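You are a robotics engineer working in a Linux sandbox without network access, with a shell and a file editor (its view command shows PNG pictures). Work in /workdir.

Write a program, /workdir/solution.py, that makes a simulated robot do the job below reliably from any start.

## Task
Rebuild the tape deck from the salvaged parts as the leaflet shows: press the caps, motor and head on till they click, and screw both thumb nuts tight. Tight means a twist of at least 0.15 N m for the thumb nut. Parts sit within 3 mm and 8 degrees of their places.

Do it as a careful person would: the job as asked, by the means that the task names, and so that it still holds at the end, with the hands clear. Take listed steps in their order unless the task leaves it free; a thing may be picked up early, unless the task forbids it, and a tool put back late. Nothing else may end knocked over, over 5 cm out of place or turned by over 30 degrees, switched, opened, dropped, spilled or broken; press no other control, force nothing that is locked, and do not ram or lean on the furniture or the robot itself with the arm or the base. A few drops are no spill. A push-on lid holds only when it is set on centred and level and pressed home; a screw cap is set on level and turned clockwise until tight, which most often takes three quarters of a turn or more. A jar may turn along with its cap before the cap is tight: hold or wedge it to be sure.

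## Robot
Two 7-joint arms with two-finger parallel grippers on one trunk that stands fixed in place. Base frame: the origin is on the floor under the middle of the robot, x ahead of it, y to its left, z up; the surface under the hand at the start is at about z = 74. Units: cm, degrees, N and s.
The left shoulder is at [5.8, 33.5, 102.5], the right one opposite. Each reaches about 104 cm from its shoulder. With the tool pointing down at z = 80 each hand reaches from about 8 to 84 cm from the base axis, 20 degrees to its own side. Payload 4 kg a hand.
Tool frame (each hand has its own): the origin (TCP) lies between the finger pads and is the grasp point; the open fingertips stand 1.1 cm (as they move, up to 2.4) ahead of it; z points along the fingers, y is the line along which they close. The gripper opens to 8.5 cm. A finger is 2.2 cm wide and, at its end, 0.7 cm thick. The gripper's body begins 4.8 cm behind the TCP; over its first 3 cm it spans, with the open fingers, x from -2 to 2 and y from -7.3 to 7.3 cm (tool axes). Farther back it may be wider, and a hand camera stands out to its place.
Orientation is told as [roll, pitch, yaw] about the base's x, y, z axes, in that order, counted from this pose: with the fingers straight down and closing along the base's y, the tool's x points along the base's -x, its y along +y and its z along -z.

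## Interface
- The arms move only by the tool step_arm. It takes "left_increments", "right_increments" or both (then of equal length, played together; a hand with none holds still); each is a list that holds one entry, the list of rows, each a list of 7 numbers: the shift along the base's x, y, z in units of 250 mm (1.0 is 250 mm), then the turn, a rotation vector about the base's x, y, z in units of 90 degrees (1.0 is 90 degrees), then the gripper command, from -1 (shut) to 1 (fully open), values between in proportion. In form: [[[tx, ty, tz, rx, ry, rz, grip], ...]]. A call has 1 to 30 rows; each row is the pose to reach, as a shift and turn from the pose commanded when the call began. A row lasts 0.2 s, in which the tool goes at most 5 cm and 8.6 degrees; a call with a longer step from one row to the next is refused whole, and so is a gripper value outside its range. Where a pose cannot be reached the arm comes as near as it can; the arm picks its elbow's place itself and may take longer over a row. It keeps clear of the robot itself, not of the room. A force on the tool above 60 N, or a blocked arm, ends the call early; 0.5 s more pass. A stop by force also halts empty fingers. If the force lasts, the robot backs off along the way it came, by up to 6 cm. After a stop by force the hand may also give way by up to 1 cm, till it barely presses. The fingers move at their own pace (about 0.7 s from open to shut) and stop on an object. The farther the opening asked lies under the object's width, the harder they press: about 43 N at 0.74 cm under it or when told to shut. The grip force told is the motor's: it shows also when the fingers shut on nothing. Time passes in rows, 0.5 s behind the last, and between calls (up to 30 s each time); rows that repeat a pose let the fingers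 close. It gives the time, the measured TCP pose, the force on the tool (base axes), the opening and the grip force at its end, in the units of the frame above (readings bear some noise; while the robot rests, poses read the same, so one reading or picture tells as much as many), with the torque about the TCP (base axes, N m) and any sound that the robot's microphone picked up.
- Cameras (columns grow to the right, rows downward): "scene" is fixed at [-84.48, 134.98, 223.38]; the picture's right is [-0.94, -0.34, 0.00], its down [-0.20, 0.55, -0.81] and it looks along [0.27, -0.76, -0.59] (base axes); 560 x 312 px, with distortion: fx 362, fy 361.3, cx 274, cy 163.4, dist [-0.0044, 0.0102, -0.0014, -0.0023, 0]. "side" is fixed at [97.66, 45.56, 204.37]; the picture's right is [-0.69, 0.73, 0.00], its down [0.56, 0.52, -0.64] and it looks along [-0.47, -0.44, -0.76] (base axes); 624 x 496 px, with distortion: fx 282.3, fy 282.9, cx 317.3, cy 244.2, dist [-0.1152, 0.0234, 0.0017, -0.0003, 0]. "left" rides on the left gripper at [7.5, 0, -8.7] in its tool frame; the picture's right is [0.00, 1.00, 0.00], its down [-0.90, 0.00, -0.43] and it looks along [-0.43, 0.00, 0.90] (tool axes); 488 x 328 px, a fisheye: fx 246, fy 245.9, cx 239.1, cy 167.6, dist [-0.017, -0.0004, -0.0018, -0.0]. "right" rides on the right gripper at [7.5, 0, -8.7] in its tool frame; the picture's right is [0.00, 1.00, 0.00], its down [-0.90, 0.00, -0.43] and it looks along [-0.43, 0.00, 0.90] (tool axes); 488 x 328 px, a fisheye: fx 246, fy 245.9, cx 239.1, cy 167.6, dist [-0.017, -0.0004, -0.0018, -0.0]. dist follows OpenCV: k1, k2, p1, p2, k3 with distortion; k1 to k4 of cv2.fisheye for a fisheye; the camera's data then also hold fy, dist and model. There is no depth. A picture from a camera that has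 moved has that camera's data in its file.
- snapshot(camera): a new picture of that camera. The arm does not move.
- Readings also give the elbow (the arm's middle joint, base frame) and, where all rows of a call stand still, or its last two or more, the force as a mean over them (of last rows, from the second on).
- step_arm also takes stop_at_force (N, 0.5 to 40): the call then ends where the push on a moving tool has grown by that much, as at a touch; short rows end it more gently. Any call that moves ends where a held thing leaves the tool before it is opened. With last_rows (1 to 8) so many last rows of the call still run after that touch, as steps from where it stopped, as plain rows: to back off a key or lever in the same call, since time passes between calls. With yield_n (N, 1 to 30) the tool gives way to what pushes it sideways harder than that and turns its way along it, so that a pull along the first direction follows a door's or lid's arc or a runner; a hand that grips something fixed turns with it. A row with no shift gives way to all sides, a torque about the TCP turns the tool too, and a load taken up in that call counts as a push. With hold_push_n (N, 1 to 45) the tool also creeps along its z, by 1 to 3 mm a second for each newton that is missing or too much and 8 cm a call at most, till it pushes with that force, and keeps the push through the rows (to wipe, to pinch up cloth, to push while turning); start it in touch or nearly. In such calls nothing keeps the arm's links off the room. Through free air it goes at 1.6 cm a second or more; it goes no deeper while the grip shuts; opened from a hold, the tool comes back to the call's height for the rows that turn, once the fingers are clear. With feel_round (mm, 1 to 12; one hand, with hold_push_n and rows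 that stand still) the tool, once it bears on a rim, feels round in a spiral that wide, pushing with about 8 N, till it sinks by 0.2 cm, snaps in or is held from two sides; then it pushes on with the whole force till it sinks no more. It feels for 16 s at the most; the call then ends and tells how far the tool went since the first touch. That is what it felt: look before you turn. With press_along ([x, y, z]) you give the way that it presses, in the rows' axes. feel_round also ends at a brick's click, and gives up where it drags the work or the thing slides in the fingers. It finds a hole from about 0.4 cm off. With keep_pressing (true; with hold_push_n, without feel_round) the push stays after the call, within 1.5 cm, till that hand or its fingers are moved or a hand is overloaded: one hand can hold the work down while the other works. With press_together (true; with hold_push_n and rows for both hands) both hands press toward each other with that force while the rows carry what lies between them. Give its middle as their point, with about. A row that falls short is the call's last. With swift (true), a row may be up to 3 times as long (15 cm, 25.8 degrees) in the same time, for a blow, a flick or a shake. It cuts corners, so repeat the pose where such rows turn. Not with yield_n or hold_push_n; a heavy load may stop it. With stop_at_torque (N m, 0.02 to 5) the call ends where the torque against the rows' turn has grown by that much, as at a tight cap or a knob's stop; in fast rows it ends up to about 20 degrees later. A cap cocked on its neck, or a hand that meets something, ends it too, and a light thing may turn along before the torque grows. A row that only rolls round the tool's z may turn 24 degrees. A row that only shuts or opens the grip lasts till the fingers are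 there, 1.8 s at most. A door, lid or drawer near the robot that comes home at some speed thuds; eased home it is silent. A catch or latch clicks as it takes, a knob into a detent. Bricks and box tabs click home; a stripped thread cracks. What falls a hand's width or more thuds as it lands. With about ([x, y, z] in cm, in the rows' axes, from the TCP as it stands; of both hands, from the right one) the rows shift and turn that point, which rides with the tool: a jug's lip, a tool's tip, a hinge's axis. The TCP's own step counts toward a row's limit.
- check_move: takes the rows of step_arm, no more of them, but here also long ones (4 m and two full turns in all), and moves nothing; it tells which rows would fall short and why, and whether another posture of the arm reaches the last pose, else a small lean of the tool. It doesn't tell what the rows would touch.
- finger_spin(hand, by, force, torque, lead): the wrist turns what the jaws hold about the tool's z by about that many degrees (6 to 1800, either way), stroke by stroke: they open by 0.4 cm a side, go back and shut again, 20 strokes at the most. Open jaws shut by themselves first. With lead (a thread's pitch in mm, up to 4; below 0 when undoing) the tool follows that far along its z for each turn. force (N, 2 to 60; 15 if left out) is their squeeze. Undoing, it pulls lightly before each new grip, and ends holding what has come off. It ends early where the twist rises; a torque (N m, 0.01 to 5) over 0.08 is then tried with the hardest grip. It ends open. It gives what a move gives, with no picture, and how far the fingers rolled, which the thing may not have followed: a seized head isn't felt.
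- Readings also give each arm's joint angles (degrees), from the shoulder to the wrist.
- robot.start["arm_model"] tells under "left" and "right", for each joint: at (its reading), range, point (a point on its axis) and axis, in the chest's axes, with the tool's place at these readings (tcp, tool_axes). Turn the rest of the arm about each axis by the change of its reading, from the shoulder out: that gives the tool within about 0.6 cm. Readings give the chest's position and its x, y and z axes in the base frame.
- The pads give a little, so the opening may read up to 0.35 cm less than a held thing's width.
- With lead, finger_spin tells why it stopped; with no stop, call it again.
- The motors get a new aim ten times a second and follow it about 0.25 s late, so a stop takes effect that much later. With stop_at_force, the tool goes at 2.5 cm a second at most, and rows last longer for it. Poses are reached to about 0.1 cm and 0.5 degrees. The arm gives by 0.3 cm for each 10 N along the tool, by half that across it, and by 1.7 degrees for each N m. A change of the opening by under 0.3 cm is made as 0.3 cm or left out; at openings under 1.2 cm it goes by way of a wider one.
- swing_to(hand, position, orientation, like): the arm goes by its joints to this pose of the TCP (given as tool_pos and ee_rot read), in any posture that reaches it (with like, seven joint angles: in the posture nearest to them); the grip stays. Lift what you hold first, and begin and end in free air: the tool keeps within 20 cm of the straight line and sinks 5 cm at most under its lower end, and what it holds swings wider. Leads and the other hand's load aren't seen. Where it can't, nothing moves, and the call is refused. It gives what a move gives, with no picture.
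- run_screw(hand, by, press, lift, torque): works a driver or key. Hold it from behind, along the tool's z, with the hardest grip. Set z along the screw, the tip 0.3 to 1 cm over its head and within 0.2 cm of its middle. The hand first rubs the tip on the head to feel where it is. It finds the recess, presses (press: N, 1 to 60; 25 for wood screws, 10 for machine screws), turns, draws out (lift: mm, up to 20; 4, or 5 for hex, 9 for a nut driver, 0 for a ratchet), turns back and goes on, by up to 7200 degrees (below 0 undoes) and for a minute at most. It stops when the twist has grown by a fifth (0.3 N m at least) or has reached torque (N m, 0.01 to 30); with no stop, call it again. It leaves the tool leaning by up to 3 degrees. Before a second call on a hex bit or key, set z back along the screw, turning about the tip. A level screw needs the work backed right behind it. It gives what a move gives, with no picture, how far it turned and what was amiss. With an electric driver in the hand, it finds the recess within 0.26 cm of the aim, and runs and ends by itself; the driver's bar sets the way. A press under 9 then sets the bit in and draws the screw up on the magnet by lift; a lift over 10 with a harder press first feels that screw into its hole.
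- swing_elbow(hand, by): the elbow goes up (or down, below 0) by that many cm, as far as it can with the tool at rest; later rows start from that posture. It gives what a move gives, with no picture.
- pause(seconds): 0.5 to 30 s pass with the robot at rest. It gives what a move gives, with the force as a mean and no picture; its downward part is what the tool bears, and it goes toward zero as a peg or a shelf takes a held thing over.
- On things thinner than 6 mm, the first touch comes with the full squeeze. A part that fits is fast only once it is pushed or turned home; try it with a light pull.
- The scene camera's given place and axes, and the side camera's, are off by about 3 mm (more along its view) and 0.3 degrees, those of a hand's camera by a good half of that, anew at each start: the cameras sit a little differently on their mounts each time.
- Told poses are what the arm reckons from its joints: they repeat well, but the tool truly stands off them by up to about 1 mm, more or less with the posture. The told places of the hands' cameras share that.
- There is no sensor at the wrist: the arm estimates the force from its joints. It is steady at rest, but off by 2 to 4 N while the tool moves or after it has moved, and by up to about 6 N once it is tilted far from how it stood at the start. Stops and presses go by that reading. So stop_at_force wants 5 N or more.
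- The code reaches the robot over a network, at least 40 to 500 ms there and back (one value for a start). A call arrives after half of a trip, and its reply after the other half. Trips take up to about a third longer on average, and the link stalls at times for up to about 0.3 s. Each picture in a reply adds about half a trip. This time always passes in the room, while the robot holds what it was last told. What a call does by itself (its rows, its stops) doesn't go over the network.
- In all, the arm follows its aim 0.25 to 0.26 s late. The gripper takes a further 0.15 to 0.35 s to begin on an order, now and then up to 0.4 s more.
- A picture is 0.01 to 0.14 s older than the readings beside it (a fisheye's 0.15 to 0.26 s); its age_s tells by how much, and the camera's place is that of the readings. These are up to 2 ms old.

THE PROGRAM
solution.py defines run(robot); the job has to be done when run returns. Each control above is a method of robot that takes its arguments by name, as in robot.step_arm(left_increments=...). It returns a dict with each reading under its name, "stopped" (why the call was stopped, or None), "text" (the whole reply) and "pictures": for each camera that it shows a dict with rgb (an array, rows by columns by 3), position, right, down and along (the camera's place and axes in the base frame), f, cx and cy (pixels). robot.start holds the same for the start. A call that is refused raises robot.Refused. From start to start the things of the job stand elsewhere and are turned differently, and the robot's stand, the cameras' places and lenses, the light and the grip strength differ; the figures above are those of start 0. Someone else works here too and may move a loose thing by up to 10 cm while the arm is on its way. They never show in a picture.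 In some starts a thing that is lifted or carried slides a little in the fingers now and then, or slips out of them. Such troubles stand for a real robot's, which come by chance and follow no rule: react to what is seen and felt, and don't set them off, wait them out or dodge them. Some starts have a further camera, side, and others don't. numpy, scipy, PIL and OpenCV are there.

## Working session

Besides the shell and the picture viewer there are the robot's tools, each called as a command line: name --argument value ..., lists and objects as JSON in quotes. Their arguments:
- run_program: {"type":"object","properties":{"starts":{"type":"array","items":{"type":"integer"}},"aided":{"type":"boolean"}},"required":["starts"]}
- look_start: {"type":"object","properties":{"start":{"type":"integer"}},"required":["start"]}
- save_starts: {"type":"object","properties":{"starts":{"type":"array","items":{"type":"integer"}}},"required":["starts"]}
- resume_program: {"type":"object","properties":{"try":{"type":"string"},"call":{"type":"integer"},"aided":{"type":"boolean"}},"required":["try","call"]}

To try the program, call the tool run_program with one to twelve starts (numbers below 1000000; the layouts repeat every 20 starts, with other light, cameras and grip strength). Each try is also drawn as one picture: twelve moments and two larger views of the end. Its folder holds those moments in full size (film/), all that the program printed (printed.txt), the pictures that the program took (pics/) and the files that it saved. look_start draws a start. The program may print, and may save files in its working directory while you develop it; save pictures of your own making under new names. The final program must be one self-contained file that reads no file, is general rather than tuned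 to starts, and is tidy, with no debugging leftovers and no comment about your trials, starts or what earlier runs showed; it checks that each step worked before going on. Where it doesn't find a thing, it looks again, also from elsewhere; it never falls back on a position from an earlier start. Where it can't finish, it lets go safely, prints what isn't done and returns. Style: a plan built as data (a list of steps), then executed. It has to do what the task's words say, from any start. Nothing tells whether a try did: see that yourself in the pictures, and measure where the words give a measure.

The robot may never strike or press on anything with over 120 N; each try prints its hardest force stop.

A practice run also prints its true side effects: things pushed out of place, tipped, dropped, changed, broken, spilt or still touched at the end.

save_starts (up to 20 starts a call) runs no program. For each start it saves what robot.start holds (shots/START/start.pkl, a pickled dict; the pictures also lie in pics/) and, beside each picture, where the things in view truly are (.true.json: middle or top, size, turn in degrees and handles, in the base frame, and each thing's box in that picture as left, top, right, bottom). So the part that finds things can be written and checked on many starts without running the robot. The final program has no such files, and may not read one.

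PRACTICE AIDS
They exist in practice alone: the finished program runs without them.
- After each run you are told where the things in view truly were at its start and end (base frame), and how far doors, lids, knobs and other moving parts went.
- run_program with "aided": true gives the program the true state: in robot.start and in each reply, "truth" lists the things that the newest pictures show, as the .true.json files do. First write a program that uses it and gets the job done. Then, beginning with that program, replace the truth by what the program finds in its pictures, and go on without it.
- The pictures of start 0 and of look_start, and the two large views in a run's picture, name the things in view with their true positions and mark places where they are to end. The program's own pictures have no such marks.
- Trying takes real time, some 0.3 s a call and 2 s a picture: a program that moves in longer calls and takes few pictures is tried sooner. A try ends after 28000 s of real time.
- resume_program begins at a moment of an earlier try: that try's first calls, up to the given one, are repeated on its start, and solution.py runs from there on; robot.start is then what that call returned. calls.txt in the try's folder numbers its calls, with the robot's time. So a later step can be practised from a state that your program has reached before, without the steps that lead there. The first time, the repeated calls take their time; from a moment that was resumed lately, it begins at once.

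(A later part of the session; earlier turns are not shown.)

```bash
cd /workdir && ls && wc -l src/*.py && cat build.sh && cat src/p1_base.py
```

```text
build.sh
pics
runs
shots
solution.py
src
src_bak_015
start0
tmp
   59 src/arm0.py
   48 src/devtail.py
   22 src/e0.py
  235 src/p1_base.py
  253 src/p2_view.py
  259 src/p3_find.py
  204 src/p4_arm.py
  123 src/p5_bench.py
  239 src/p6_plan.py
  134 src/p7_hands.py
  245 src/p8_work.py
    6 src/x_survey.py
 1827 total
#!/bin/sh
# build.sh [dev [extra.py]]
cd /workdir
if [ "$1" = dev ]; then cat src/p[0-9]_*.py src/devtail.py $2 > solution.py; else cat src/p[0-9]_*.py > solution.py; fi
python3 -c "import ast;ast.parse(open('solution.py').read())" && wc -l solution.py
"""Rebuilds the tape deck from its loose parts, in the order of the leaflet.

The hand cameras map the bench, find the chassis and calibrate themselves on the marks of
its plate. PLAN is then worked off: each part is looked at closely, picked, turned upright
or passed on by way of the bench if need be, lowered on to its seat and checked by touch.
Units are cm, degrees and N.
"""
from dataclasses import dataclass
from functools import cache, cached_property
from heapq import heapify, heappop, heappush
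from itertools import islice, product
from typing import NamedTuple

import cv2
import numpy as np
from scipy.optimize import least_squares
from scipy.spatial.transform import Rotation


# ---------------------------------------------------------------- geometry

X, Y, UP = np.eye(3)


def turn(axis, degrees):
    return cv2.Rodrigues(np.asarray(axis, float) * np.radians(degrees))[0]


def wrap(degrees):
    return (degrees + 180.0) % 360.0 - 180.0


def bearing(vector):
    return np.degrees(np.arctan2(vector[1], vector[0]))


def apart(a, b):
    """Distance between two points as seen from above."""
    return float(np.hypot(a[0] - b[0], a[1] - b[1]))


class Pose(NamedTuple):
    pos: np.ndarray
    rot: np.ndarray = np.eye(3)

    def __call__(self, points):
        return np.asarray(points, float) @ self.rot.T + self.pos

    def __matmul__(self, other):
        return Pose(self(other.pos), self.rot @ other.rot)

    def inverse(self):
        return Pose(-self.pos @ self.rot, self.rot.T)

    def shifted(self, by):
        return Pose(self.pos + by, self.rot)


class Solid(NamedTuple):
    """A box, or a cylinder round its z, with the materials of its sides and ends."""
    pose: Pose
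    half: np.ndarray
    round: bool
    side: str = ''
    end: str = ''

    def at(self, pose):
        return self._replace(pose=pose @ self.pose)

    def corners(self):
        return self.pose(np.array(list(product((-1, 1), repeat=3))) * self.half)

    def distance(self, points):
        local = np.abs((points - self.pose.pos) @ self.pose.rot)
        out = local - self.half
        if self.round:
            out[..., :2] = (np.hypot(local[..., 0], local[..., 1]) - self.half[0])[..., None]
            out = out[..., 1:]
        return np.linalg.norm(np.maximum(out, 0), axis=-1) + np.minimum(out.max(-1), 0)

    def skin(self, spacing):
        """Points on the surface."""
        ticks = [np.linspace(-1, 1, int(np.ceil(2 * half / spacing)) + 1) for half in self.half]
        grid = np.array([point for point in product(*ticks) if max(map(abs, point)) == 1])
        if self.round:
            grid[:, :2] *= (np.abs(grid[:, :2]).max(1) / (np.hypot(grid[:, 0], grid[:, 1]) + 1e-9))[:, None]
        return self.pose(grid * self.half)


def block(size_x, size_y, low, high, side='', end='', at=(0, 0)):
    middle = Pose(np.array([*at, (low + high) / 2], float))
    return Solid(middle, np.array([size_x, size_y, high - low]) / 2, False, side, end or side)


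def disc(radius, low, high, side='', end='', at=(0, 0)):
    return block(2 * radius, 2 * radius, low, high, side, end, at)._replace(round=True)


def bore(radius, height, at=(0, 0)):
    return disc(radius, -0.01, height + 0.01, 'hole', at=at)


def placed(solids, pose):
    return [solid.at(pose) for solid in solids]


# ---------------------------------------------------------------- the kit, as the leaflet shows it

class Kind(NamedTuple):
    """A part in its own frame: z up as it sits in the deck, the origin in its underside."""
    name: str
    solids: tuple
    grips: tuple            # (width, lowest, highest) of each stretch that the jaws may hold
    height: float           # of the face that is pressed or felt
    lies: bool = False      # comes lying on its side
    symmetry: int = 15      # a turn about its z that changes nothing
    straddle: float = .95   # the opening at which the fingertips press it, clear of its pin

    @property
    def radius(self):
        return max(solid.half[1] for solid in self.solids)

    @property
    def length(self):
        return max(solid.pose.pos[2] + solid.half[2] for solid in self.solids)


IDLER = Kind('idler gear', (disc(1.65, 0, .5, 'cream'), disc(.8, .5, 2., 'cream'), bore(.32, 2.)),
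             ((1.6, .5, 2.),), 2.)
REEL = Kind('reel table', (disc(2.45, 0, .5, 'black'), disc(2.1, .5, .8, 'black'),
                           disc(1.1, .8, 2.2, 'white'), bore(.33, 2.2)), ((2.2, .8, 2.2),), 2.2)
REEL_CAP = Kind('reel cap', (disc(.8, 0, 1.3, 'red'), bore(.3, .9)), ((1.6, 0, 1.3),), 1.3, straddle=0)
MOTOR = Kind('motor', (disc(1.25, 0, .4, 'black'), disc(1.24, .4, 2.8, 'steel'),
                       disc(.1, 2.8, 3.6, 'steel')), ((2.5, .75, 2.8),), 2.8, lies=True)
CAM = Kind('cam gear', (disc(2.25, 0, .6, 'white'), disc(1.8, .6, .9, 'white'),
                        disc(.85, .9, 2.1, 'white'), bore(.33, 2.1)), ((1.7, .9, 2.1),), 2.1)
FLYWHEEL = Kind('flywheel', (disc(2.4, 0, 1.2, 'brass'), disc(.7, 1.2, 2.2, 'steel'), bore(.33, 2.2)),
                ((4.8, 0, 1.2), (1.4, 1.2, 2.2)), 2.2)
HEAD = Kind('audio head', (block(1.6, 1.6, 0, 1.3, 'blue'), block(1.5, 1.5, 1.3, 2.6, 'steel')),
            ((1.6, .75, 2.6),), 2.6, lies=True, symmetry=90, straddle=0)
PINCH = Kind('pinch roller', (disc(.95, 0, 2.1, 'black'), bore(.3, 2.1)), ((1.9, 0, 2.1),), 2.1)
GUIDE = Kind('guide roller', (disc(.75, 0, .25, 'brass'), disc(.68, .25, 2.15, 'white'),
                              disc(.75, 2.15, 2.4, 'brass'), bore(.29, 2.4)), ((1.5, 0, 2.4),), 2.4)
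LOWER_DRUM = Kind('lower drum', (disc(2.7, 0, 1.8, 'steel'), bore(.44, 1.8)), ((5.4, 0, 1.8),), 1.8, straddle=1.6)
UPPER_DRUM = Kind('upper drum', (disc(2.7, 0, 1.55, 'steel'), disc(2., 1.55, 1.6, 'green'),
                                 bore(.44, 1.6)), ((5.4, 0, 1.6),), 1.6, straddle=1.6)
DRUM_CAP = Kind('drum cap', (disc(1.1, 0, 1.4, 'yellow'), bore(.38, 1.)), ((2.2, 0, 1.4),), 1.4, straddle=0)
BRACE = Kind('cross brace', (block(26, 2, 0, .8, 'steel'), bore(.36, .8, (-11.9, 0)),
                             bore(.36, .8, (11.9, 0))), ((2., -.55, .8),), .8, symmetry=180)
NUT = Kind('thumb nut', (disc(.8, 0, .3, 'brass'), disc(1.27, .3, 1.4, 'brass'), bore(.33, 1.4)),
           ((2.5, .1, 1.4),), 1.4)


class Step(NamedTuple):
    """One part and its seat in the chassis frame (origin: the middle of the plate's top)."""
    kind: Kind
    seat: tuple             # where the part's origin ends
    rim: float              # height of the pin's tip or the socket's rim
    finish: str             # 'rest', 'click' or 'screw'

    @property
    def entry(self):
        """How far the part sinks from where it meets the rim."""
        return self.rim - self.seat[2]


PLAN = [
    Step(IDLER, (-4, 1.8, 0), 2.1, 'rest'),
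    Step(IDLER, (-4, -1.8, 0), 2.1, 'rest'),
    Step(REEL, (-4, 6.2, 0), 3.15, 'rest'),
    Step(REEL, (-4, -6.2, 0), 3.15, 'rest'),
    Step(REEL_CAP, (-4, 6.2, 2.25), 3.15, 'click'),
    Step(REEL_CAP, (-4, -6.2, 2.25), 3.15, 'click'),
    Step(MOTOR, (0, 10.6, 0), .7, 'click'),
    Step(CAM, (5.4, 9.5, 0), 2.2, 'rest'),
    Step(FLYWHEEL, (5.5, -10, 0), 3., 'rest'),
    Step(HEAD, (6.2, -4.9, 0), .7, 'click'),
    Step(PINCH, (.45, -9.85, 0), 2.4, 'rest'),
    Step(GUIDE, (1.8, 5.8, 0), 2.55, 'rest'),
    Step(GUIDE, (1.8, -4.8, 0), 2.55, 'rest'),
    Step(LOWER_DRUM, (4.4, .5, 0), 4.45, 'rest'),
    Step(UPPER_DRUM, (4.4, .5, 1.8), 4.45, 'rest'),
    Step(DRUM_CAP, (4.4, .5, 3.45), 4.45, 'click'),
    Step(BRACE, (-4, 0, 3.9), 5.9, 'rest'),
    Step(NUT, (-4, 11.9, 4.7), 5.9, 'screw'),
    Step(NUT, (-4, -11.9, 4.7), 5.9, 'screw'),
]
KINDS = list({step.kind.name: step.kind for step in PLAN}.values())

PLATE_HEIGHT = 2.6
BOARD = block(19.6, 29.6, -PLATE_HEIGHT, -1.3)
CHASSIS = (
    [BOARD, block(17, 26, -1.3, 0), disc(1.6, 0, .7, at=(0, 10.6)),
     block(2.25, 2.25, 0, .7, at=(6.2, -4.9))]
    + [disc(radius, 0, top, at=(-4, y)) for y in (-11.9, 11.9) for radius, top in ((.6, 3.9), (.25, 5.9))]
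    + [disc(.3, 0, step.rim, at=step.seat[:2]) for step in PLAN if step.seat[2] == 0 and step.rim > 1])
CRADLE_HEIGHT = 1.4     # the brace comes lying on a cradle
CRADLE = ([block(1.2, 4.2, -CRADLE_HEIGHT, 0, at=(x, 0)) for x in (-6.5, 6.5)]
          + [block(13, 1.6, -CRADLE_HEIGHT, -.8)])

# Dark marks on the plate: x, y and half the length of a slot (0 for a dot).
MARKS = np.array([
    (6.99, 9.39, 0), (5.99, 9.24, 0), (4.71, 2.56, 0), (4.28, -.49, 0), (5.27, -1.42, 0),
    (6.17, -7.33, 0), (-.06, -7.68, 0), (-1.51, -.36, 0), (-3.6, -2.32, 0), (-2.89, -10.91, 0),
    (-4.3, -9.13, 0), (-6.58, 4.29, 0), (6.77, 7.03, .375), (3.05, 5.3, .375), (-.21, 3.32, .375),
    (-2.46, 4.98, .375), (2.42, -4.8, .375), (1.39, -3.69, .375), (.61, -5.02, .375),
    (.9, -8.78, .375), (-1.79, -9.48, .375), (-5.39, -4.5, .375), (-5.92, 6.7, .375)])


# ---------------------------------------------------------------- the gripper's shape

def fingertip(opening):
    """How far the fingertips stand ahead of the TCP."""
    return np.sqrt(5.7 ** 2 - (opening / 2 - .6) ** 2) - 3.28


def finger_solids(opening):
    """Pads, ribs, knuckles and links in the tool frame."""
    tip, gap, solids = fingertip(opening), opening / 2, []
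    for inner, outer, wide, low, high in ((gap, gap + .75, 2.2, tip - .8, tip),
                                          (gap, gap + 1.4, 2.2, tip - 3.8, tip - .8),
                                          (gap, min(gap + 3.5, 7.3), 3.2, tip - 5.2, tip - 3.8),
                                          (min(gap, 1.6), min(gap + 5.2, 7.3), 3.9, -5.2, tip - 5.2)):
        solids += [block(wide, outer - inner, low, high, at=(0, side * (inner + outer) / 2))
                   for side in (-1, 1)]
    return solids + [block(4, 14.6, -7.8, -5.2)]


@cache
def hand_skin(*openings):
    """Points on the fingers at each of these openings, and on the body, the camera and the wrist."""
    fingers = [solid.skin(.55 if number < 4 else 1.) for opening in openings
               for number, solid in enumerate(finger_solids(opening)[:-1])]
    body = [finger_solids(0)[-1], block(7.4, 5, -11.5, -7.2, at=(6, 0)), disc(4.2, -11.5, -7.8)]
    return np.concatenate(fingers + [solid.skin(1.1) for solid in body] + [disc(4.8, -37, -11.5).skin(2.5)])
```

```bash
cd /workdir && cat src/p8_work.py
```

```text
# ---------------------------------------------------------------- doing the steps

class Fitter:
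    ATTEMPTS = 12       # moves of a part and fresh starts, for each step
    TWIST = .25         # N m to which a nut is tightened

    def __init__(self, robot):
        self.arms = [Arm(robot, 'left'), Arm(robot, 'right')]
        self.bench = Bench()
        self.rover = Rover(self.arms, self.bench)
        self.planner = Planner(self.arms, self.bench)
        self.hop = None

    def fit(self, step):
        """Does one step, starting afresh after a setback."""
        for _ in range(self.ATTEMPTS):
            try:
                arm = self.fetch(step)
                for pose in self.hop.route:
                    arm.go(pose)
                if self.hop.final:
                    return self.install(arm, step)
                self.set_down(arm, self.hop.put)
            except Setback as setback:
                print(f'{step.kind.name}: {setback}')
                self.recover()
        raise Stuck('too many setbacks')

    def inspect(self, view, part):
        """The part as a close view shows it."""
        near = [other for other in self.bench.of_kind(part.kind) if apart(other.middle, part.middle) < 2.5]
        if view is None or not near:
            raise Setback('it is not where it was')
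        part = min(near, key=lambda other: apart(other.middle, part.middle))
        part.pose = refine(view, part.kind, part.pose, sliding(part.kind, part.pose), self.bench.solids(but=part))
        part.seen_from = 0
        return part

    def choose(self, step):
        """The part to take for a step; sets the hop that it is to make."""
        seat, self.hop = self.planner.seat_poses(step)[0].pos, None
        parts = sorted(self.rover.find(step.kind), key=lambda part: apart(part.middle, seat) + part.seen_from)
        if not parts:
            raise Stuck('it was not found')
        for part in parts:
            if part.kind is BRACE:
                across = bearing(part.pose.rot[:, 0]) + np.array([-90, 90])
                part = self.inspect(self.rover.look_at(part.middle, 11, across, part), part)
            self.hop = self.planner.next_hop(part, step)
            if self.hop:
                return part
        if parts[0].seen_from == 0:
            raise Stuck('no hand can take it')
        self.inspect(self.rover.look_at(parts[0].middle, 8, afresh=parts[0]), parts[0])
        return self.choose(step)

    def fetch(self, step):
        """Looks closely at a part for the step and takes hold of it; gives the arm that holds it."""
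        part = self.choose(step)
        for _ in range(4):
            arm, grasp = self.hop.grasp.arm, self.hop.grasp
            self.rover.travel(arm, grasp.stand_off, grasp.opening)
            view = arm.look()
            self.bench.observe(view, None if part.kind is BRACE else part)
            part = self.inspect(view, part)
            self.hop = self.planner.next_hop(part, step)
            if self.hop is None:
                raise Setback('it lies awkwardly')
            grasp = self.hop.grasp
            if (grasp.arm is arm and np.linalg.norm(arm.tool.pos - grasp.stand_off.pos) < 2.5
                    and angle(arm.tool.rot, grasp.tool.rot) < 32):
                self.pick(part, grasp)
                return arm
        raise Setback('it would not stay put')

    def pick(self, part, grasp):
        arm = grasp.arm
        arm.grip(grasp.opening)
        arm.go(grasp.stand_off, within=.08)
        if arm.feel(grasp.tool, 9, .5):
            raise Setback('the fingers met something on their way in')
        arm.grip(0)
        if not -.4 < arm.opening - grasp.width < .25:
            raise Setback('the fingers did not close on it')
        self.bench.parts.remove(part)
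        arm.load = Part(part.kind, Pose(arm.tool.inverse()(part.pose.pos), grasp.held.rot))
        if self.hop.final and part.kind is not BRACE:
            seen = self.in_hand(arm, arm.look())
            arm.load.pose = seen.shifted(X * (arm.load.pose.pos - seen.pos) / 2)

    def in_hand(self, arm, view):
        """Where a view shows the held part, in the tool frame."""
        freedoms = [(.04 * axis, np.zeros(3)) for axis in arm.tool.rot.T[:2]]
        return arm.tool.inverse() @ refine(view, arm.load.kind, arm.tool @ arm.load.pose, freedoms)

    def release(self, arm):
        arm.load = None
        arm.grip(max(arm.opening, self.hop.grasp.width + RELEASE))

    def set_down(self, arm, put, anyhow=False):
        """Lowers the held part on to the bench and lets go of it."""
        arm.feel(put.shifted(.8 * UP), 8, .5) or arm.feel(put.shifted(-.1 * UP), 8, .15)
        if arm.tool.pos[2] > put.pos[2] + .9 and not anyhow:
            raise Setback('something is in the way of setting it down')
        part = Part(arm.load.kind, arm.tool @ arm.load.pose, 30)
        lean = 90 * round(part.lean / 90)
        heading = bearing(part.pose.rot[:, 2]) if lean == 90 else bearing(part.pose.rot[:, 1]) - 90
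        part.pose = resting(part.kind, part.middle, max(self.bench.level, part.pose.pos[2] * (part.kind is BRACE)),
                            heading, lean)
        self.release(arm)
        self.bench.parts.append(part)
        arm.go(backed(arm.tool, 4), 1.5)

    def install(self, arm, step):
        """Seats the held part, makes it fast and checks that it is home."""
        self.seat(arm, step)
        hold, load = arm.tool, arm.load
        if step.finish == 'screw':
            self.screw(arm)
        self.release(arm)
        proud = self.press(arm, step, hold(X * load.pose.pos))
        if proud < -.3:
            arm.dropped = Part(step.kind, hold @ load.pose)
            raise Setback('it is not on its seat')
        if proud > .2 or step.finish == 'click' and not arm.clicked:
            self.take_off(arm, step, hold, load, proud)
            raise Setback('it did not go home')
        self.bench.wanted.remove(step.kind)
        self.bench.fixed = placed(step.kind.solids, self.planner.seat_poses(step)[0]) + self.bench.fixed

    def seat(self, arm, step):
        """Lowers the held part on to its pin or into its socket."""
        seat = self.hop.put @ self.hop.grasp.held
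        arm.go(self.hop.put.shifted(UP * (step.entry + .6)), 1.5)
        view = arm.look()
        held = arm.load.pose
        if step.kind is not BRACE:
            slid = self.in_hand(arm, view).pos - held.pos
            held = arm.load.pose = held.shifted(slid * (1 if abs(slid[0]) > .2 else 1 / 3, 1 / 2, 0))
        put = seat.shifted(deck_error(view, self.bench.deck)) @ held.inverse()
        arm.go(put.shifted(UP * (step.entry + .4)), within=.045)
        force = 20 if step.kind.radius > 2.6 else 8 if step.finish == 'screw' else 12
        arm.clicked = False
        arm.feel(put.shifted(-1.5 * UP), force)
        if arm.tool.pos[2] - put.pos[2] > step.entry - .25:
            arm.push(10, 3, feel_round=4)
            arm.feel(Pose(np.array([*arm.tool.pos[:2], put.pos[2] - 1.5]), arm.tool.rot), force)
        if arm.tool.pos[2] - put.pos[2] > step.entry - .25:
            raise Setback('it did not go on')

    def screw(self, arm):
        arm.load = None
        for _ in range(8):
            stopped = arm.command('finger_spin', hand=arm.name, by=1440, force=15, torque=self.TWIST, lead=1.)
            arm.asked = arm.opening
            if 'torque asked for' in stopped:
                return
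        raise Stuck('it does not get tight')

    def press(self, arm, step, spot):
        """Presses the seated part with the fingertips; gives how far it then stands above its seat."""
        top = self.bench.deck(step.seat)[2] + step.kind.height + fingertip(step.kind.straddle)
        home = Pose(np.array([*spot[:2], top]), attitude(bearing(arm.tool.rot[:, 1]) - 90))
        above = home.shifted(UP * (step.entry + .3 if arm.tool.pos[2] > self.hop.put.pos[2] + .5 else 1))
        arm.go(Pose(np.array([*arm.tool.pos[:2], above.pos[2]]), home.rot), 1.5)
        arm.grip(step.kind.straddle)
        arm.go(above, within=.08)
        arm.feel(home.shifted(-UP), 7, .12)
        for force in (20, 32, 45):
            if arm.clicked if step.finish == 'click' else arm.tool.pos[2] - top < .15:
                break
            arm.push(force)
        proud = arm.tool.pos[2] - top
        arm.go(above.shifted(UP))
        return proud

    def take_off(self, arm, step, hold, load, proud):
        """Takes hold again of a part that stands proud of its seat."""
        hold = Pose(np.array([*hold.pos[:2], self.hop.put.pos[2] + proud]), hold.rot)
        arm.grip(self.hop.grasp.width + RELEASE)
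        arm.go(Pose(np.array([*hold.pos[:2], arm.tool.pos[2]]), hold.rot), within=.1)
        arm.feel(hold, 9)
        if step.finish == 'screw':
            arm.command('finger_spin', hand=arm.name, by=-1800, force=30, lead=-1.)
        arm.grip(0)
        arm.load = load

    def put_back(self, arm):
        """Takes the held part back the way it came."""
        arm.follow([arm.tool] * 4)
        route = self.hop.route
        arm.go(arm.tool.shifted(UP * max(route[0].pos[2] - arm.tool.pos[2], 0)), 1.5)
        arm.go(route[0])
        self.set_down(arm, self.hop.grasp.tool)

    def put_down(self, arm):
        """Lowers the held part where it is, on to whatever is there."""
        lowest = (arm.tool @ arm.load.pose)(load_skin(arm.load.kind, Pose(np.zeros(3))))[:, 2].min()
        self.set_down(arm, arm.tool.shifted(UP * (self.bench.level - lowest)), anyhow=True)

    def back_out(self, arm):
        if arm.asked == 0 and arm.opening > .5:
            arm.grip(arm.opening + RELEASE)
        if arm.tool.pos[2] < self.bench.level + self.bench.LOW:
            arm.go(backed(arm.tool, 3), 1.5)

    def recover(self):
        """Gets the hands empty and out into clear air."""
        if self.hop:
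            self.planner.failed.append(self.hop.grasp)
        for arm in self.arms:
            for action, loaded in ((self.put_back, True), (self.put_down, True), (self.back_out, False)):
                try:
                    if bool(arm.load) == loaded and not arm.parked:
                        action(arm)
                except Setback as setback:
                    print(f'{arm.name} hand: {setback}')
            if arm.dropped:
                self.bench.lost[arm.dropped.kind.name] = arm.dropped.middle
                self.bench.fallen.append(arm.dropped.kind)
                arm.dropped = None

    def clear_away(self):
        self.recover()
        for arm in self.arms:
            try:
                if not arm.parked:
                    self.rover.park(arm)
            except Setback as setback:
                print(f'{arm.name} hand: {setback}')


def run(robot):
    fitter, steps = Fitter(robot), list(PLAN)
    try:
        fitter.rover.get_bearings()
        while steps:
            fitter.fit(steps[0])
            steps.pop(0)
    except (Setback, Stuck) as trouble:
        print(f'Stopped at the {steps[0].kind.name}: {trouble}')
    fitter.clear_away()
    print('Not done: ' + ', '.join(step.kind.name for step in steps) if steps else 'The tape deck is rebuilt.')
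```

```bash
cd /workdir && cat src/p2_view.py
```

```text
# ---------------------------------------------------------------- pictures

def cast(eye, rays, solids):
    """Which face each ray meets first: 0 for none, else 1 + 3 * solid + axis of the face."""
    nearest = np.full(rays.shape[:-1], np.inf, np.float32)
    faces = np.zeros(rays.shape[:-1], np.int16)
    flat = rays.reshape(-1, 3).T
    for number, solid in enumerate(solids):
        origin = ((eye - solid.pose.pos) @ solid.pose.rot).astype(np.float32)
        way = (solid.pose.rot.T.astype(np.float32) @ flat).reshape(3, *nearest.shape)
        half = solid.half.astype(np.float32)
        with np.errstate(divide='ignore', invalid='ignore'):
            spans = {axis: (-origin[axis] / way[axis], half[axis] / np.abs(way[axis]))
                     for axis in ((2,) if solid.round else (0, 1, 2))}
            if solid.round:
                level = way[0] ** 2 + way[1] ** 2
                miss = origin[0] * way[1] - origin[1] * way[0]
                spans[0] = (-(origin[0] * way[0] + origin[1] * way[1]) / level,
                            np.sqrt(half[0] ** 2 * level - miss ** 2) / level)
            enter = np.max([middle - span for middle, span in spans.values()], axis=0)
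            leave = np.min([middle + span for middle, span in spans.values()], axis=0)
            hit = (enter < leave) & (enter > 0) & (enter < nearest)
            for axis, (middle, span) in spans.items():
                faces[hit & (middle - span == enter)] = 1 + 3 * number + axis
        nearest[hit] = enter[hit]
    return faces


def blur(image, sigma):
    return cv2.GaussianBlur(np.asarray(image, np.float32), (0, 0), sigma)


def grow(mask, pixels):
    shape = cv2.getStructuringElement(cv2.MORPH_ELLIPSE, (2 * pixels + 1,) * 2)
    return cv2.dilate(mask.astype(np.uint8), shape) > 0


def shrink(mask, pixels):
    return ~grow(~mask, pixels)


def peak(scores):
    return np.unravel_index(np.argmax(scores), scores.shape)


def lattice(half_x, half_y, step):
    """Level points round the origin; x grows with the rows and y with the columns."""
    x, y = (np.arange(-round(half / step), round(half / step) + 1) * step for half in (half_x, half_y))
    return np.stack(np.broadcast_arrays(x[:, None], y[None], 0.), -1)


class Camera:
    """A hand's fisheye, with the correction to its told mount and the tint that it gives the bench."""

    def __init__(self, picture):
        self.focal = np.array([picture['f'], picture['fy']])
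        self.centre = np.array([picture['cx'], picture['cy']])
        self.series = np.r_[np.array(picture['dist'])[3::-1], 1.]
        self.mount = np.zeros(6)
        self.tint = None
        rows, columns = picture['rgb'].shape[:2]
        offsets = (np.stack(np.meshgrid(np.arange(columns), np.arange(rows)), -1) - self.centre) / self.focal
        angle = bent = np.maximum(np.linalg.norm(offsets, axis=-1), 1e-9)
        for _ in range(6):
            angle = bent / np.polyval(self.series, angle ** 2)
        self.rays = np.dstack([offsets * (np.sin(angle) / bent)[..., None], np.cos(angle)]).astype(np.float32)
        self.lit = bent * self.focal[0] < columns / 2 - 8

    def pixels(self, local):
        off = np.maximum(np.hypot(local[..., 0], local[..., 1]), 1e-9)
        angle = np.arctan2(off, local[..., 2])
        scale = angle * np.polyval(self.series, np.minimum(angle, 1.6) ** 2) / off
        return local[..., :2] * scale[..., None] * self.focal + self.centre


class View:
    """One picture from a hand camera, with the tool's pose and opening when it was taken."""

    def __init__(self, camera, picture, offset, tool, opening):
        self.camera, self.tool, self.opening = camera, tool, opening
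        self.rgb = np.asarray(picture['rgb'], np.float32)
        axes = np.array([picture['right'], picture['down'], picture['along']]).T
        self.told = Pose(picture['position'] + offset, Rotation.from_matrix(axes).as_matrix())

    @property
    def pose(self):
        mount = self.camera.mount
        return self.told @ Pose(mount[:3], turn(mount[3:], 1))

    @property
    def eye(self):
        return self.pose.pos

    def pixels(self, points):
        return self.camera.pixels(self.pose.inverse()(points))

    def rays(self, window=np.s_[:, :]):
        return self.camera.rays[window] @ self.pose.rot.T.astype(np.float32)

    def on_level(self, window, z):
        """Where the rays of some pixels meet the height z."""
        rays = self.rays(window)
        return self.eye + rays * ((z - self.eye[2]) / np.minimum(rays[..., 2:], -1e-3))

    def sample(self, image, points, smooth=cv2.INTER_LINEAR):
        at = self.pixels(points).astype(np.float32)
        return cv2.remap(np.asarray(image, np.float32), at[..., 0], at[..., 1], smooth)

    def window(self, points, margin):
        at = self.pixels(points).reshape(-1, 2)
        size = self.rgb.shape[1::-1]
        low = np.clip(at.min(0) - margin, 0, size).astype(int)
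        high = np.clip(at.max(0) + margin + 1, 0, size).astype(int)
        return np.s_[low[1]:high[1], low[0]:high[0]]

    def outline(self, solids):
        """The pixels that these solids cover."""
        covered = np.zeros(self.rgb.shape[:2], bool)
        for solid in solids:
            corners = solid.corners()
            window = self.window((corners[:, None] + corners[None]) / 2, 5)
            if covered[window].size:
                covered[window] |= cast(self.eye, self.rays(window), [solid]) > 0
        return covered

    @cached_property
    def clear(self):
        """The pixels that show the room, not the gripper or the lens's rim."""
        lit = self.camera.lit.copy()
        lit[[0, -1]] = False
        return lit & ~grow(self.outline(placed(finger_solids(self.opening), self.tool)), 3)

    def sees(self, point):
        return self.sample(self.clear, np.reshape(point, (1, -1, 3)))[0] > .99

    @cached_property
    def colour(self):
        """Log brightness, red to green and blue to green."""
        red, green, blue = np.log(blur(self.rgb, .8) + 4).transpose(2, 0, 1)
        return np.dstack([green, red - green, blue - green])

    @cached_property
    def tone(self):
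        """The colour relative to that of the bare bench round about."""
        bench = self.clear & (np.linalg.norm(self.colour[..., 1:] - self.camera.tint, axis=-1) < .07)
        usual = np.r_[np.median(self.colour[bench, 0]) if bench.any() else 4.6, self.camera.tint]
        bench = shrink(bench & (np.abs(self.colour[..., 0] - usual[0]) < .7), 2)
        near = blur(self.colour * bench[..., None], 10) + .01 * usual
        return (self.colour - near / (blur(bench, 10) + .01)[..., None]).astype(np.float32)

    @cached_property
    def bare(self):
        """The pixels that look like the bare bench."""
        light, red, blue = self.tone.transpose(2, 0, 1)
        return self.clear & (np.hypot(red, blue) < .085) & (light > -.6) & (light < .3)


def bench_tint(views, z):
    """The commonest tint of what lies below the camera."""
    tints = np.concatenate([view.colour[view.clear & (view.rays()[..., 2] < -.6)
                                        & (view.on_level(np.s_[:, :], z)[..., 0] > 25)][:, 1:]
                            for view in views])
    counts, red, blue = np.histogram2d(*tints.T, bins=200, range=[(-1, 1)] * 2)
    row, column = peak(blur(counts, 1.5))
    return np.array([red[row], blue[column]]) + .005


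# ---------------------------------------------------------------- finding the chassis

def mark_shade(points, marks):
    """1 where the plate's marks are, 0 elsewhere."""
    dx = points[..., 0, None] - marks[:, 0]
    dy = np.maximum(np.abs(points[..., 1, None] - marks[:, 1]) - marks[:, 2], 0)
    edge = np.hypot(dx, dy) - np.where(marks[:, 2] > 0, .175, .225)
    return np.clip(.5 - edge.min(-1) / .2, 0, 1).astype(np.float32)


def match_plate(view, guess):
    """Lays the pattern of marks and sockets over one view near a guess; gives (likeness, pose)."""
    step, slack = .1, 20
    face = lattice(8, 12.5, step)
    pattern = mark_shade(face, MARKS)
    for socket in CHASSIS[2:4]:
        depth = socket._replace(half=socket.half + 9 * UP).distance(face)
        pattern[(depth < 0) & (depth > -.4)] = 1
    pattern = blur(pattern, 1) - blur(pattern, 6)
    light, best = view.colour[..., 0], (0., guess)
    for yaw in np.r_[-6:7:1.5, 174:187:1.5]:
        pose = guess @ Pose(np.zeros(3), turn(UP, yaw))
        points = pose(lattice(8 + slack * step, 12.5 + slack * step, step))
        plate = view.sample(light, points)
        dark = np.clip(blur(plate, 6) - plate, -.1, .3) * shrink(view.sample(view.clear, points) > .99, 6)
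        scores = cv2.matchTemplate(dark.astype(np.float32), pattern, cv2.TM_CCOEFF_NORMED)
        row, column = peak(scores)
        if scores[row, column] > best[0]:
            best = (scores[row, column], Pose(pose([(row - slack) * step, (column - slack) * step, 0]), pose.rot))
    return best


def find_marks(view, deck):
    """The marks that a view shows near where the chassis's pose puts them: (point, pixel) pairs."""
    step, slack, found = .04, 9, []
    light = view.rgb.mean(-1)
    for x, y, long in MARKS:
        patch = deck(lattice(.48 + slack * step, .48 + long + slack * step, step) + (x, y, 0))
        if not view.sees(patch[::8, ::8]).all():
            continue
        shade = blur(mark_shade(lattice(.48, .48 + long, step), np.array([(0, 0, long)])), 1.2)
        scores = cv2.matchTemplate(view.sample(light, patch, cv2.INTER_CUBIC), -shade, cv2.TM_CCOEFF_NORMED)
        row, column = peak(scores)
        if scores[row, column] < .82 or not (0 < row < 2 * slack and 0 < column < 2 * slack):
            continue
        lines = scores[row - 1:row + 2, column], scores[row, column - 1:column + 2]
        fine = [(a - c) / (2 * (a - 2 * b + c)) for a, b, c in lines]
        off = (np.array([row, column]) + fine - slack) * step
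        found.append(((x, y, 0), view.pixels(deck([x + off[0], y + off[1], 0]))))
    return found


def deck_error(view, deck):
    """How far the plate's marks appear from where the chassis's pose puts them."""
    errors = []
    for mark, pixel in find_marks(view, deck):
        here, *beside = view.pixels(deck(mark) + np.array([0 * X, X, Y]) / 10)
        errors.append(np.r_[np.linalg.solve((beside - here).T, pixel - here) / 10, 0])
    return np.median(errors, axis=0) * len(errors) / (len(errors) + 1) if errors else np.zeros(3)


def calibrate(sightings, deck, height_doubt):
    """Fits the chassis's pose and the camera's mount to (view, marks) pairs; gives the pose, or None."""
    sightings = [(view, *map(np.array, zip(*marks))) for view, marks in sightings if len(marks) >= 6]
    if len(sightings) < 4:
        return None
    camera = sightings[0][0].camera
    doubt = np.r_[.16, .16, .3, .17, .17, .17, 9, 9, height_doubt, .1, .1, 9, [.02] * 3 * len(sightings)]

    def moved(values):
        return Pose(deck.pos + values[6:9], turn(values[9:12], 1) @ deck.rot)

    def misfit(values):
        camera.mount = values[:6]
        errors = [view.pixels(moved(values)(points) + wobble) - pixels
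                  for (view, points, pixels), wobble in zip(sightings, values[12:].reshape(-1, 3))]
        errors = np.concatenate(errors).ravel() / .25
        return np.r_[errors / (1 + errors ** 2 / 4) ** .25, values / doubt]

    fit = least_squares(misfit, np.r_[camera.mount, np.zeros(len(doubt) - 6)])
    camera.mount = fit.x[:6]
    if np.median(np.abs(fit.fun[:-len(doubt)])) > 1.5:
        return None
    return Pose(moved(fit.x).pos, turn(UP, bearing(moved(fit.x).rot[:, 0])))
```

```bash
cd /workdir && cat src/p3_find.py
```

```text
# ---------------------------------------------------------------- finding the parts

def refine(view, kind, pose, freedoms, around=()):
    """Moves a part's model along the given freedoms till its edges lie on those of the picture.

    A freedom is a (shift, turn) pair: a small step, with the turn about the part's middle.
    """
    fine = 3
    window = view.window(np.concatenate([solid.corners() for solid in placed(kind.solids, pose)]), 6)
    picture, clear = view.rgb[window], view.clear[window]
    if clear.sum() < 30:
        return pose
    size = picture.shape[1::-1]
    rays = cv2.resize(view.rays(window), None, fx=fine, fy=fine)
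    around = [solid for solid in around if solid.distance(pose.pos) < kind.radius + 5]

    def moved(amounts):
        shift, spin = np.tensordot(amounts, np.array(freedoms), 1)
        middle, rot = pose(UP * kind.length / 2), turn(spin, 1)
        return Pose(middle + shift + rot @ (pose.pos - middle), rot @ pose.rot)

    def shares(amounts, labels=None):
        faces = cast(view.eye, rays, placed(kind.solids, moved(amounts)) + around)
        labels = np.unique(faces) if labels is None else labels
        masks = [cv2.resize((faces == label).astype(np.float32), size, interpolation=cv2.INTER_AREA)
                 for label in labels]
        return np.array([blur(mask, .8) for mask in masks])[..., None], labels

    amounts = np.zeros(len(freedoms))
    for _ in range(9):
        share, labels = shares(amounts)
        pure = share ** 4 * clear[..., None] + 1e-5 * share
        colours = np.array([blur(picture * weight, 2.5) / (blur(weight, 2.5)[..., None] + 1e-12) for weight in pure])
        error = picture - (share * colours).sum(0)
        slopes = np.array([((shares(amounts + step, labels)[0] - shares(amounts - step, labels)[0]) * colours).sum(0) / 2
                           for step in np.eye(len(freedoms))])
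        weight = (clear / (20 + blur((error ** 2).sum(-1), 2)))[..., None]
        normal = np.tensordot(slopes * weight, slopes, ([1, 2, 3],) * 2) + .05 * np.eye(len(freedoms))
        step = np.linalg.solve(normal, np.tensordot(slopes * weight, error, 3))
        amounts += np.clip(1.3 * step, -3, 3)
        if np.abs(step).max() < .08:
            break
    return moved(amounts)


def sliding(kind, pose):
    """The freedoms of a part that rests on a level surface."""
    still = np.zeros(3)
    freedoms = [(.04 * X, still), (.04 * Y, still)]
    if not kind.solids[0].round or abs(pose.rot[2, 2]) < .99:
        freedoms.append((still, UP * 2.5 / max(kind.solids[0].half[0], kind.length / 2)))
    return freedoms


# Each material's tone against the bench: mean and spread of (brightness, red, blue).
MATERIALS = {
    'black': ((-.78, .09, .08), (.40, .09, .09)), 'hole': ((-.80, .17, .00), (.45, .16, .28)),
    'white': ((.28, .15, .04), (.35, .05, .05)), 'cream': ((.30, .18, -.04), (.30, .05, .05)),
    'steel': ((.10, .15, .04), (.60, .07, .07)), 'brass': ((.10, .31, -.46), (.50, .10, .17)),
    'yellow': ((.15, .27, -.88), (.45, .09, .28)), 'red': ((-.80, 1.0, .03), (.40, .45, .12)),
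    'green': ((-.26, -.48, -.33), (.35, .22, .16)), 'blue': ((-.42, -.10, .47), (.30, .17, .22)),
}


@dataclass(eq=False)
class Part:
    kind: Kind
    pose: Pose
    seen_from: float = 99.          # distance of the look that placed it

    @property
    def middle(self):
        return self.pose(UP * self.kind.length / 2)

    @property
    def lean(self):
        """Degrees by which its axis is off the upright."""
        return np.degrees(np.arccos(np.clip(self.pose.rot[2, 2], -1, 1)))

    @property
    def solids(self):
        return placed(self.kind.solids, self.pose)


def profile(kind):
    """The corners (radius, height) of a part's section."""
    return np.array([(solid.half[1], solid.pose.pos[2] + end * solid.half[2])
                     for solid in kind.solids if solid.side != 'hole' for end in (-1, 1)])


def resting(kind, spot, z, heading=0., lean=0.):
    """The pose of a part whose middle is over the spot, leaning toward the heading, on a level at z."""
    rot = turn(UP, heading) @ turn(Y, lean)
    sine, cosine = np.sin(np.radians(lean)), np.cos(np.radians(lean))
    origin = np.array([*spot[:2], 0.]) - rot[:, 2] * kind.length / 2
    origin[2] = z - (profile(kind) @ (-sine, cosine)).min()
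    return Pose(origin, rot)


def leans(kind, fallen):
    """The angles off the upright at which a part may be found."""
    if not fallen:
        return [0., 90.] if kind.lies else [0.]
    widest = profile(kind)[profile(kind)[:, 0] == kind.radius][:, 1].max()
    radius, top = profile(kind)[-1]
    on_hub = 90 + np.degrees(np.arctan2(kind.radius - radius, top - widest))
    found = [0., 90.] if widest > 1 or kind.lies else [0.]
    found += [on_hub] if kind.radius - radius > .5 and top - widest > .9 else []
    return found + ([] if kind in (PINCH, GUIDE, MOTOR) else [180.])


class Evidence:
    """How well each material fits the pixels of a view round a spot."""

    def __init__(self, view, usable, centre, reach):
        self.view, self.centre = view, centre
        box = block(2 * reach, 2 * reach, -1.5, 2.5).at(Pose(centre))
        self.window = view.window(box.corners(), 2)
        self.scale = view.camera.focal[0] / np.linalg.norm(centre - view.eye)
        self.slack = int(1.5 * self.scale) + 2
        self.rays, self.usable = view.rays(self.window), usable[self.window]
        self.bare = view.bare[self.window]
        tone = view.tone[self.window]
        self.fits = {name: np.exp(-(((tone - mean) / spread) ** 2).sum(-1) / 2)
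                     for name, (mean, spread) in MATERIALS.items()}

    def layers(self, part):
        """The part's picture as (mask, score of each pixel) for each face."""
        solids = part.solids
        faces = cast(self.view.eye, self.rays, solids)
        for label in np.unique(faces[faces > 0]):
            solid, axis = solids[(label - 1) // 3], (label - 1) % 3
            material = solid.end if axis == 2 else solid.side
            faces_up = abs(solid.pose.rot[2, axis]) > .7 if axis == 2 or not solid.round else False
            mirrors_bench = material in ('steel', 'brass') and not faces_up
            score = np.where(self.bare, -.15 if mirrors_bench else -1., .15 + self.fits[material])
            yield faces == label, score * self.usable

    def best_shift(self, part):
        """Slides the part over the picture; gives (score in square cm, the part at its best place)."""
        layers = list(self.layers(part))
        if not layers:
            return 0., part
        rows, columns = np.nonzero(np.any([mask for mask, _ in layers], axis=0))
        top, bottom, left, right, pad = rows.min(), rows.max() + 1, columns.min(), columns.max() + 1, self.slack
        total = sum(cv2.matchTemplate(np.pad(score, pad)[top:bottom + 2 * pad, left:right + 2 * pad].astype(np.float32),
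                                      mask[top:bottom, left:right].astype(np.float32), cv2.TM_CCORR)
                    for mask, score in layers)
        row, column = peak(total)
        u, v = self.view.pixels(part.middle)
        size = np.array(self.view.rgb.shape[:2]) - 1
        pixels = np.clip(np.round([(v, u), (v + row - pad, u + column - pad)]), 0, size).astype(int)
        before, after = self.view.on_level(tuple(pixels.T), part.middle[2])
        return total[row, column] / self.scale ** 2, Part(part.kind, part.pose.shifted(after - before))

    def judge(self, part):
        """The share of the part that is in view, its mean score and how bare its surroundings are."""
        layers = list(self.layers(part))
        if not layers:
            return 0., 0., 0.
        mask = np.any([mask for mask, _ in layers], axis=0)
        ring = grow(mask, 6) & ~grow(mask, 3) & self.usable
        shown = max((mask & self.usable).sum(), 1)
        return (shown / mask.sum(), sum(score[mask].sum() for mask, score in layers) / shown,
                self.bare[ring].mean() if ring.any() else 0.)


def identify(view, usable, centre, level, kinds, fallen):
    """The part that explains a blob best, or None."""
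    evidence = Evidence(view, usable, centre, 4.6)
    guesses = [Part(kind, resting(kind, centre, level, heading, lean))
               for kind in kinds for lean in leans(kind, kind in fallen)
               for heading in (range(0, 360, 20) if lean % 180 else (0, 30, 60) if kind is HEAD else (0,))]
    ranked = sorted(map(evidence.best_shift, guesses), key=lambda pair: -pair[0])
    ranked = [evidence.best_shift(part) for _, part in ranked[:4]]
    part = max(ranked, key=lambda pair: pair[0])[1]
    shown, fit, alone = evidence.judge(part)
    part.seen_from = np.linalg.norm(part.middle - view.eye) / max(shown, .1) ** 2
    return part if shown > .55 and fit > .3 and alone > .5 else None


def find_rectangle(score, step, half, rim, yaws):
    """Where a rectangle lies that scores 1 inside and -1 round about: (fit up to 1, cell, yaw)."""
    reach = np.hypot(*half) + rim
    cells, best = lattice(reach, reach, step), (-1., None, None)
    for yaw in yaws:
        out = (np.abs(cells @ turn(UP, yaw))[..., :2] - half).max(-1)
        inside, around = out < 0, (out > step) & (out < rim)
        shape = (inside / inside.sum() - around / around.sum()) / 2
        fits = cv2.filter2D(score.astype(np.float32), -1, shape.astype(np.float32), borderType=cv2.BORDER_CONSTANT)
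        if fits.max() > best[0]:
            best = (fits.max(), peak(fits), yaw)
    return best


def find_brace(view, usable, level):
    """The cross brace in one view, with its underside at this level, or None."""
    step = .3
    points = lattice(36, 36, step) + (*view.tool.pos[:2], level + BRACE.length)
    score = view.sample(np.where(view.bare, -1., 1.) * usable, points)
    fit, cell, yaw = find_rectangle(score, step, BRACE.solids[0].half[:2], 1.3, range(0, 180, 2))
    pose = Pose(points[cell] - BRACE.length * UP, turn(UP, yaw))
    return Part(BRACE, pose, np.linalg.norm(pose.pos - view.eye) / fit) if fit > .6 else None


class BenchMap:
    """A map from above of where the bare bench has been seen, and of what stands tall on it."""
    STEP = .25
    CORNER = np.array([5., -95.])
    SHAPE = (480, 720)

    def __init__(self):
        cells = np.indices(self.SHAPE).transpose(1, 2, 0)
        self.points = np.dstack([cells * self.STEP + self.CORNER, np.zeros(self.SHAPE)])
        self.bare = np.zeros(self.SHAPE, bool)
        self.room = self.inland = np.full(self.SHAPE, 99.)

    def at(self, layer, points):
        cells = np.round((np.asarray(points)[..., :2] - self.CORNER) / self.STEP).astype(int)
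        cells = np.clip(cells, 0, np.array(self.SHAPE) - 1)
        return layer[cells[..., 0], cells[..., 1]]

    def spread(self, mask):
        """Distance of each cell from the mask."""
        return cv2.distanceTransform((~mask).astype(np.uint8), cv2.DIST_L2, 5) * self.STEP

    def add(self, view, level):
        self.bare |= view.sample(shrink(view.bare, 1), self.points + level * UP) > .9

    def settle(self, known=()):
        """Works out the bench's extent and the distance to tall things other than the known ones."""
        _, labels, stats, _ = cv2.connectedComponentsWithStats(grow(shrink(self.bare, 2), 2).astype(np.uint8))
        bare = labels == 1 + np.argmax(stats[1:, cv2.CC_STAT_AREA])
        surface = self.spread(self.spread(bare) > 4.5) > 4.4
        extent = np.zeros(self.SHAPE, np.uint8)
        cv2.fillConvexPoly(extent, cv2.convexHull(cv2.findNonZero(bare.astype(np.uint8))), 1)
        for solid in known:
            surface |= solid.distance(self.points + solid.pose.pos[2] * UP) < 2.5
        tall = (extent > 0) & ~surface
        tall = self.spread(self.spread(~tall) > 2) <= 2
        for _ in range(10):                         # gives the corners back
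            tall |= grow(tall, 1) & ~self.bare
        self.room = self.spread(tall)
        self.inland = self.spread(~surface | tall)


def find_deck(bench_map, views, level):
    """The chassis's pose: a gap in the bare bench of its board's size, with the plate's marks in it."""
    score = np.where(bench_map.bare, -1., 1.)[::2, ::2]
    for _ in range(3):
        _, cell, yaw = find_rectangle(score, 2 * bench_map.STEP, BOARD.half[:2], 3, range(0, 180, 4))
        guess = Pose(bench_map.points[::2, ::2][cell] + (level + PLATE_HEIGHT) * UP, turn(UP, yaw))
        likeness, deck = max((match_plate(view, guess) for view in views), key=lambda pair: pair[0])
        if likeness > .35:
            return deck
        score[BOARD.at(guess).distance(bench_map.points[::2, ::2] + (level + .5) * UP) < 0] = -1
    return None
```

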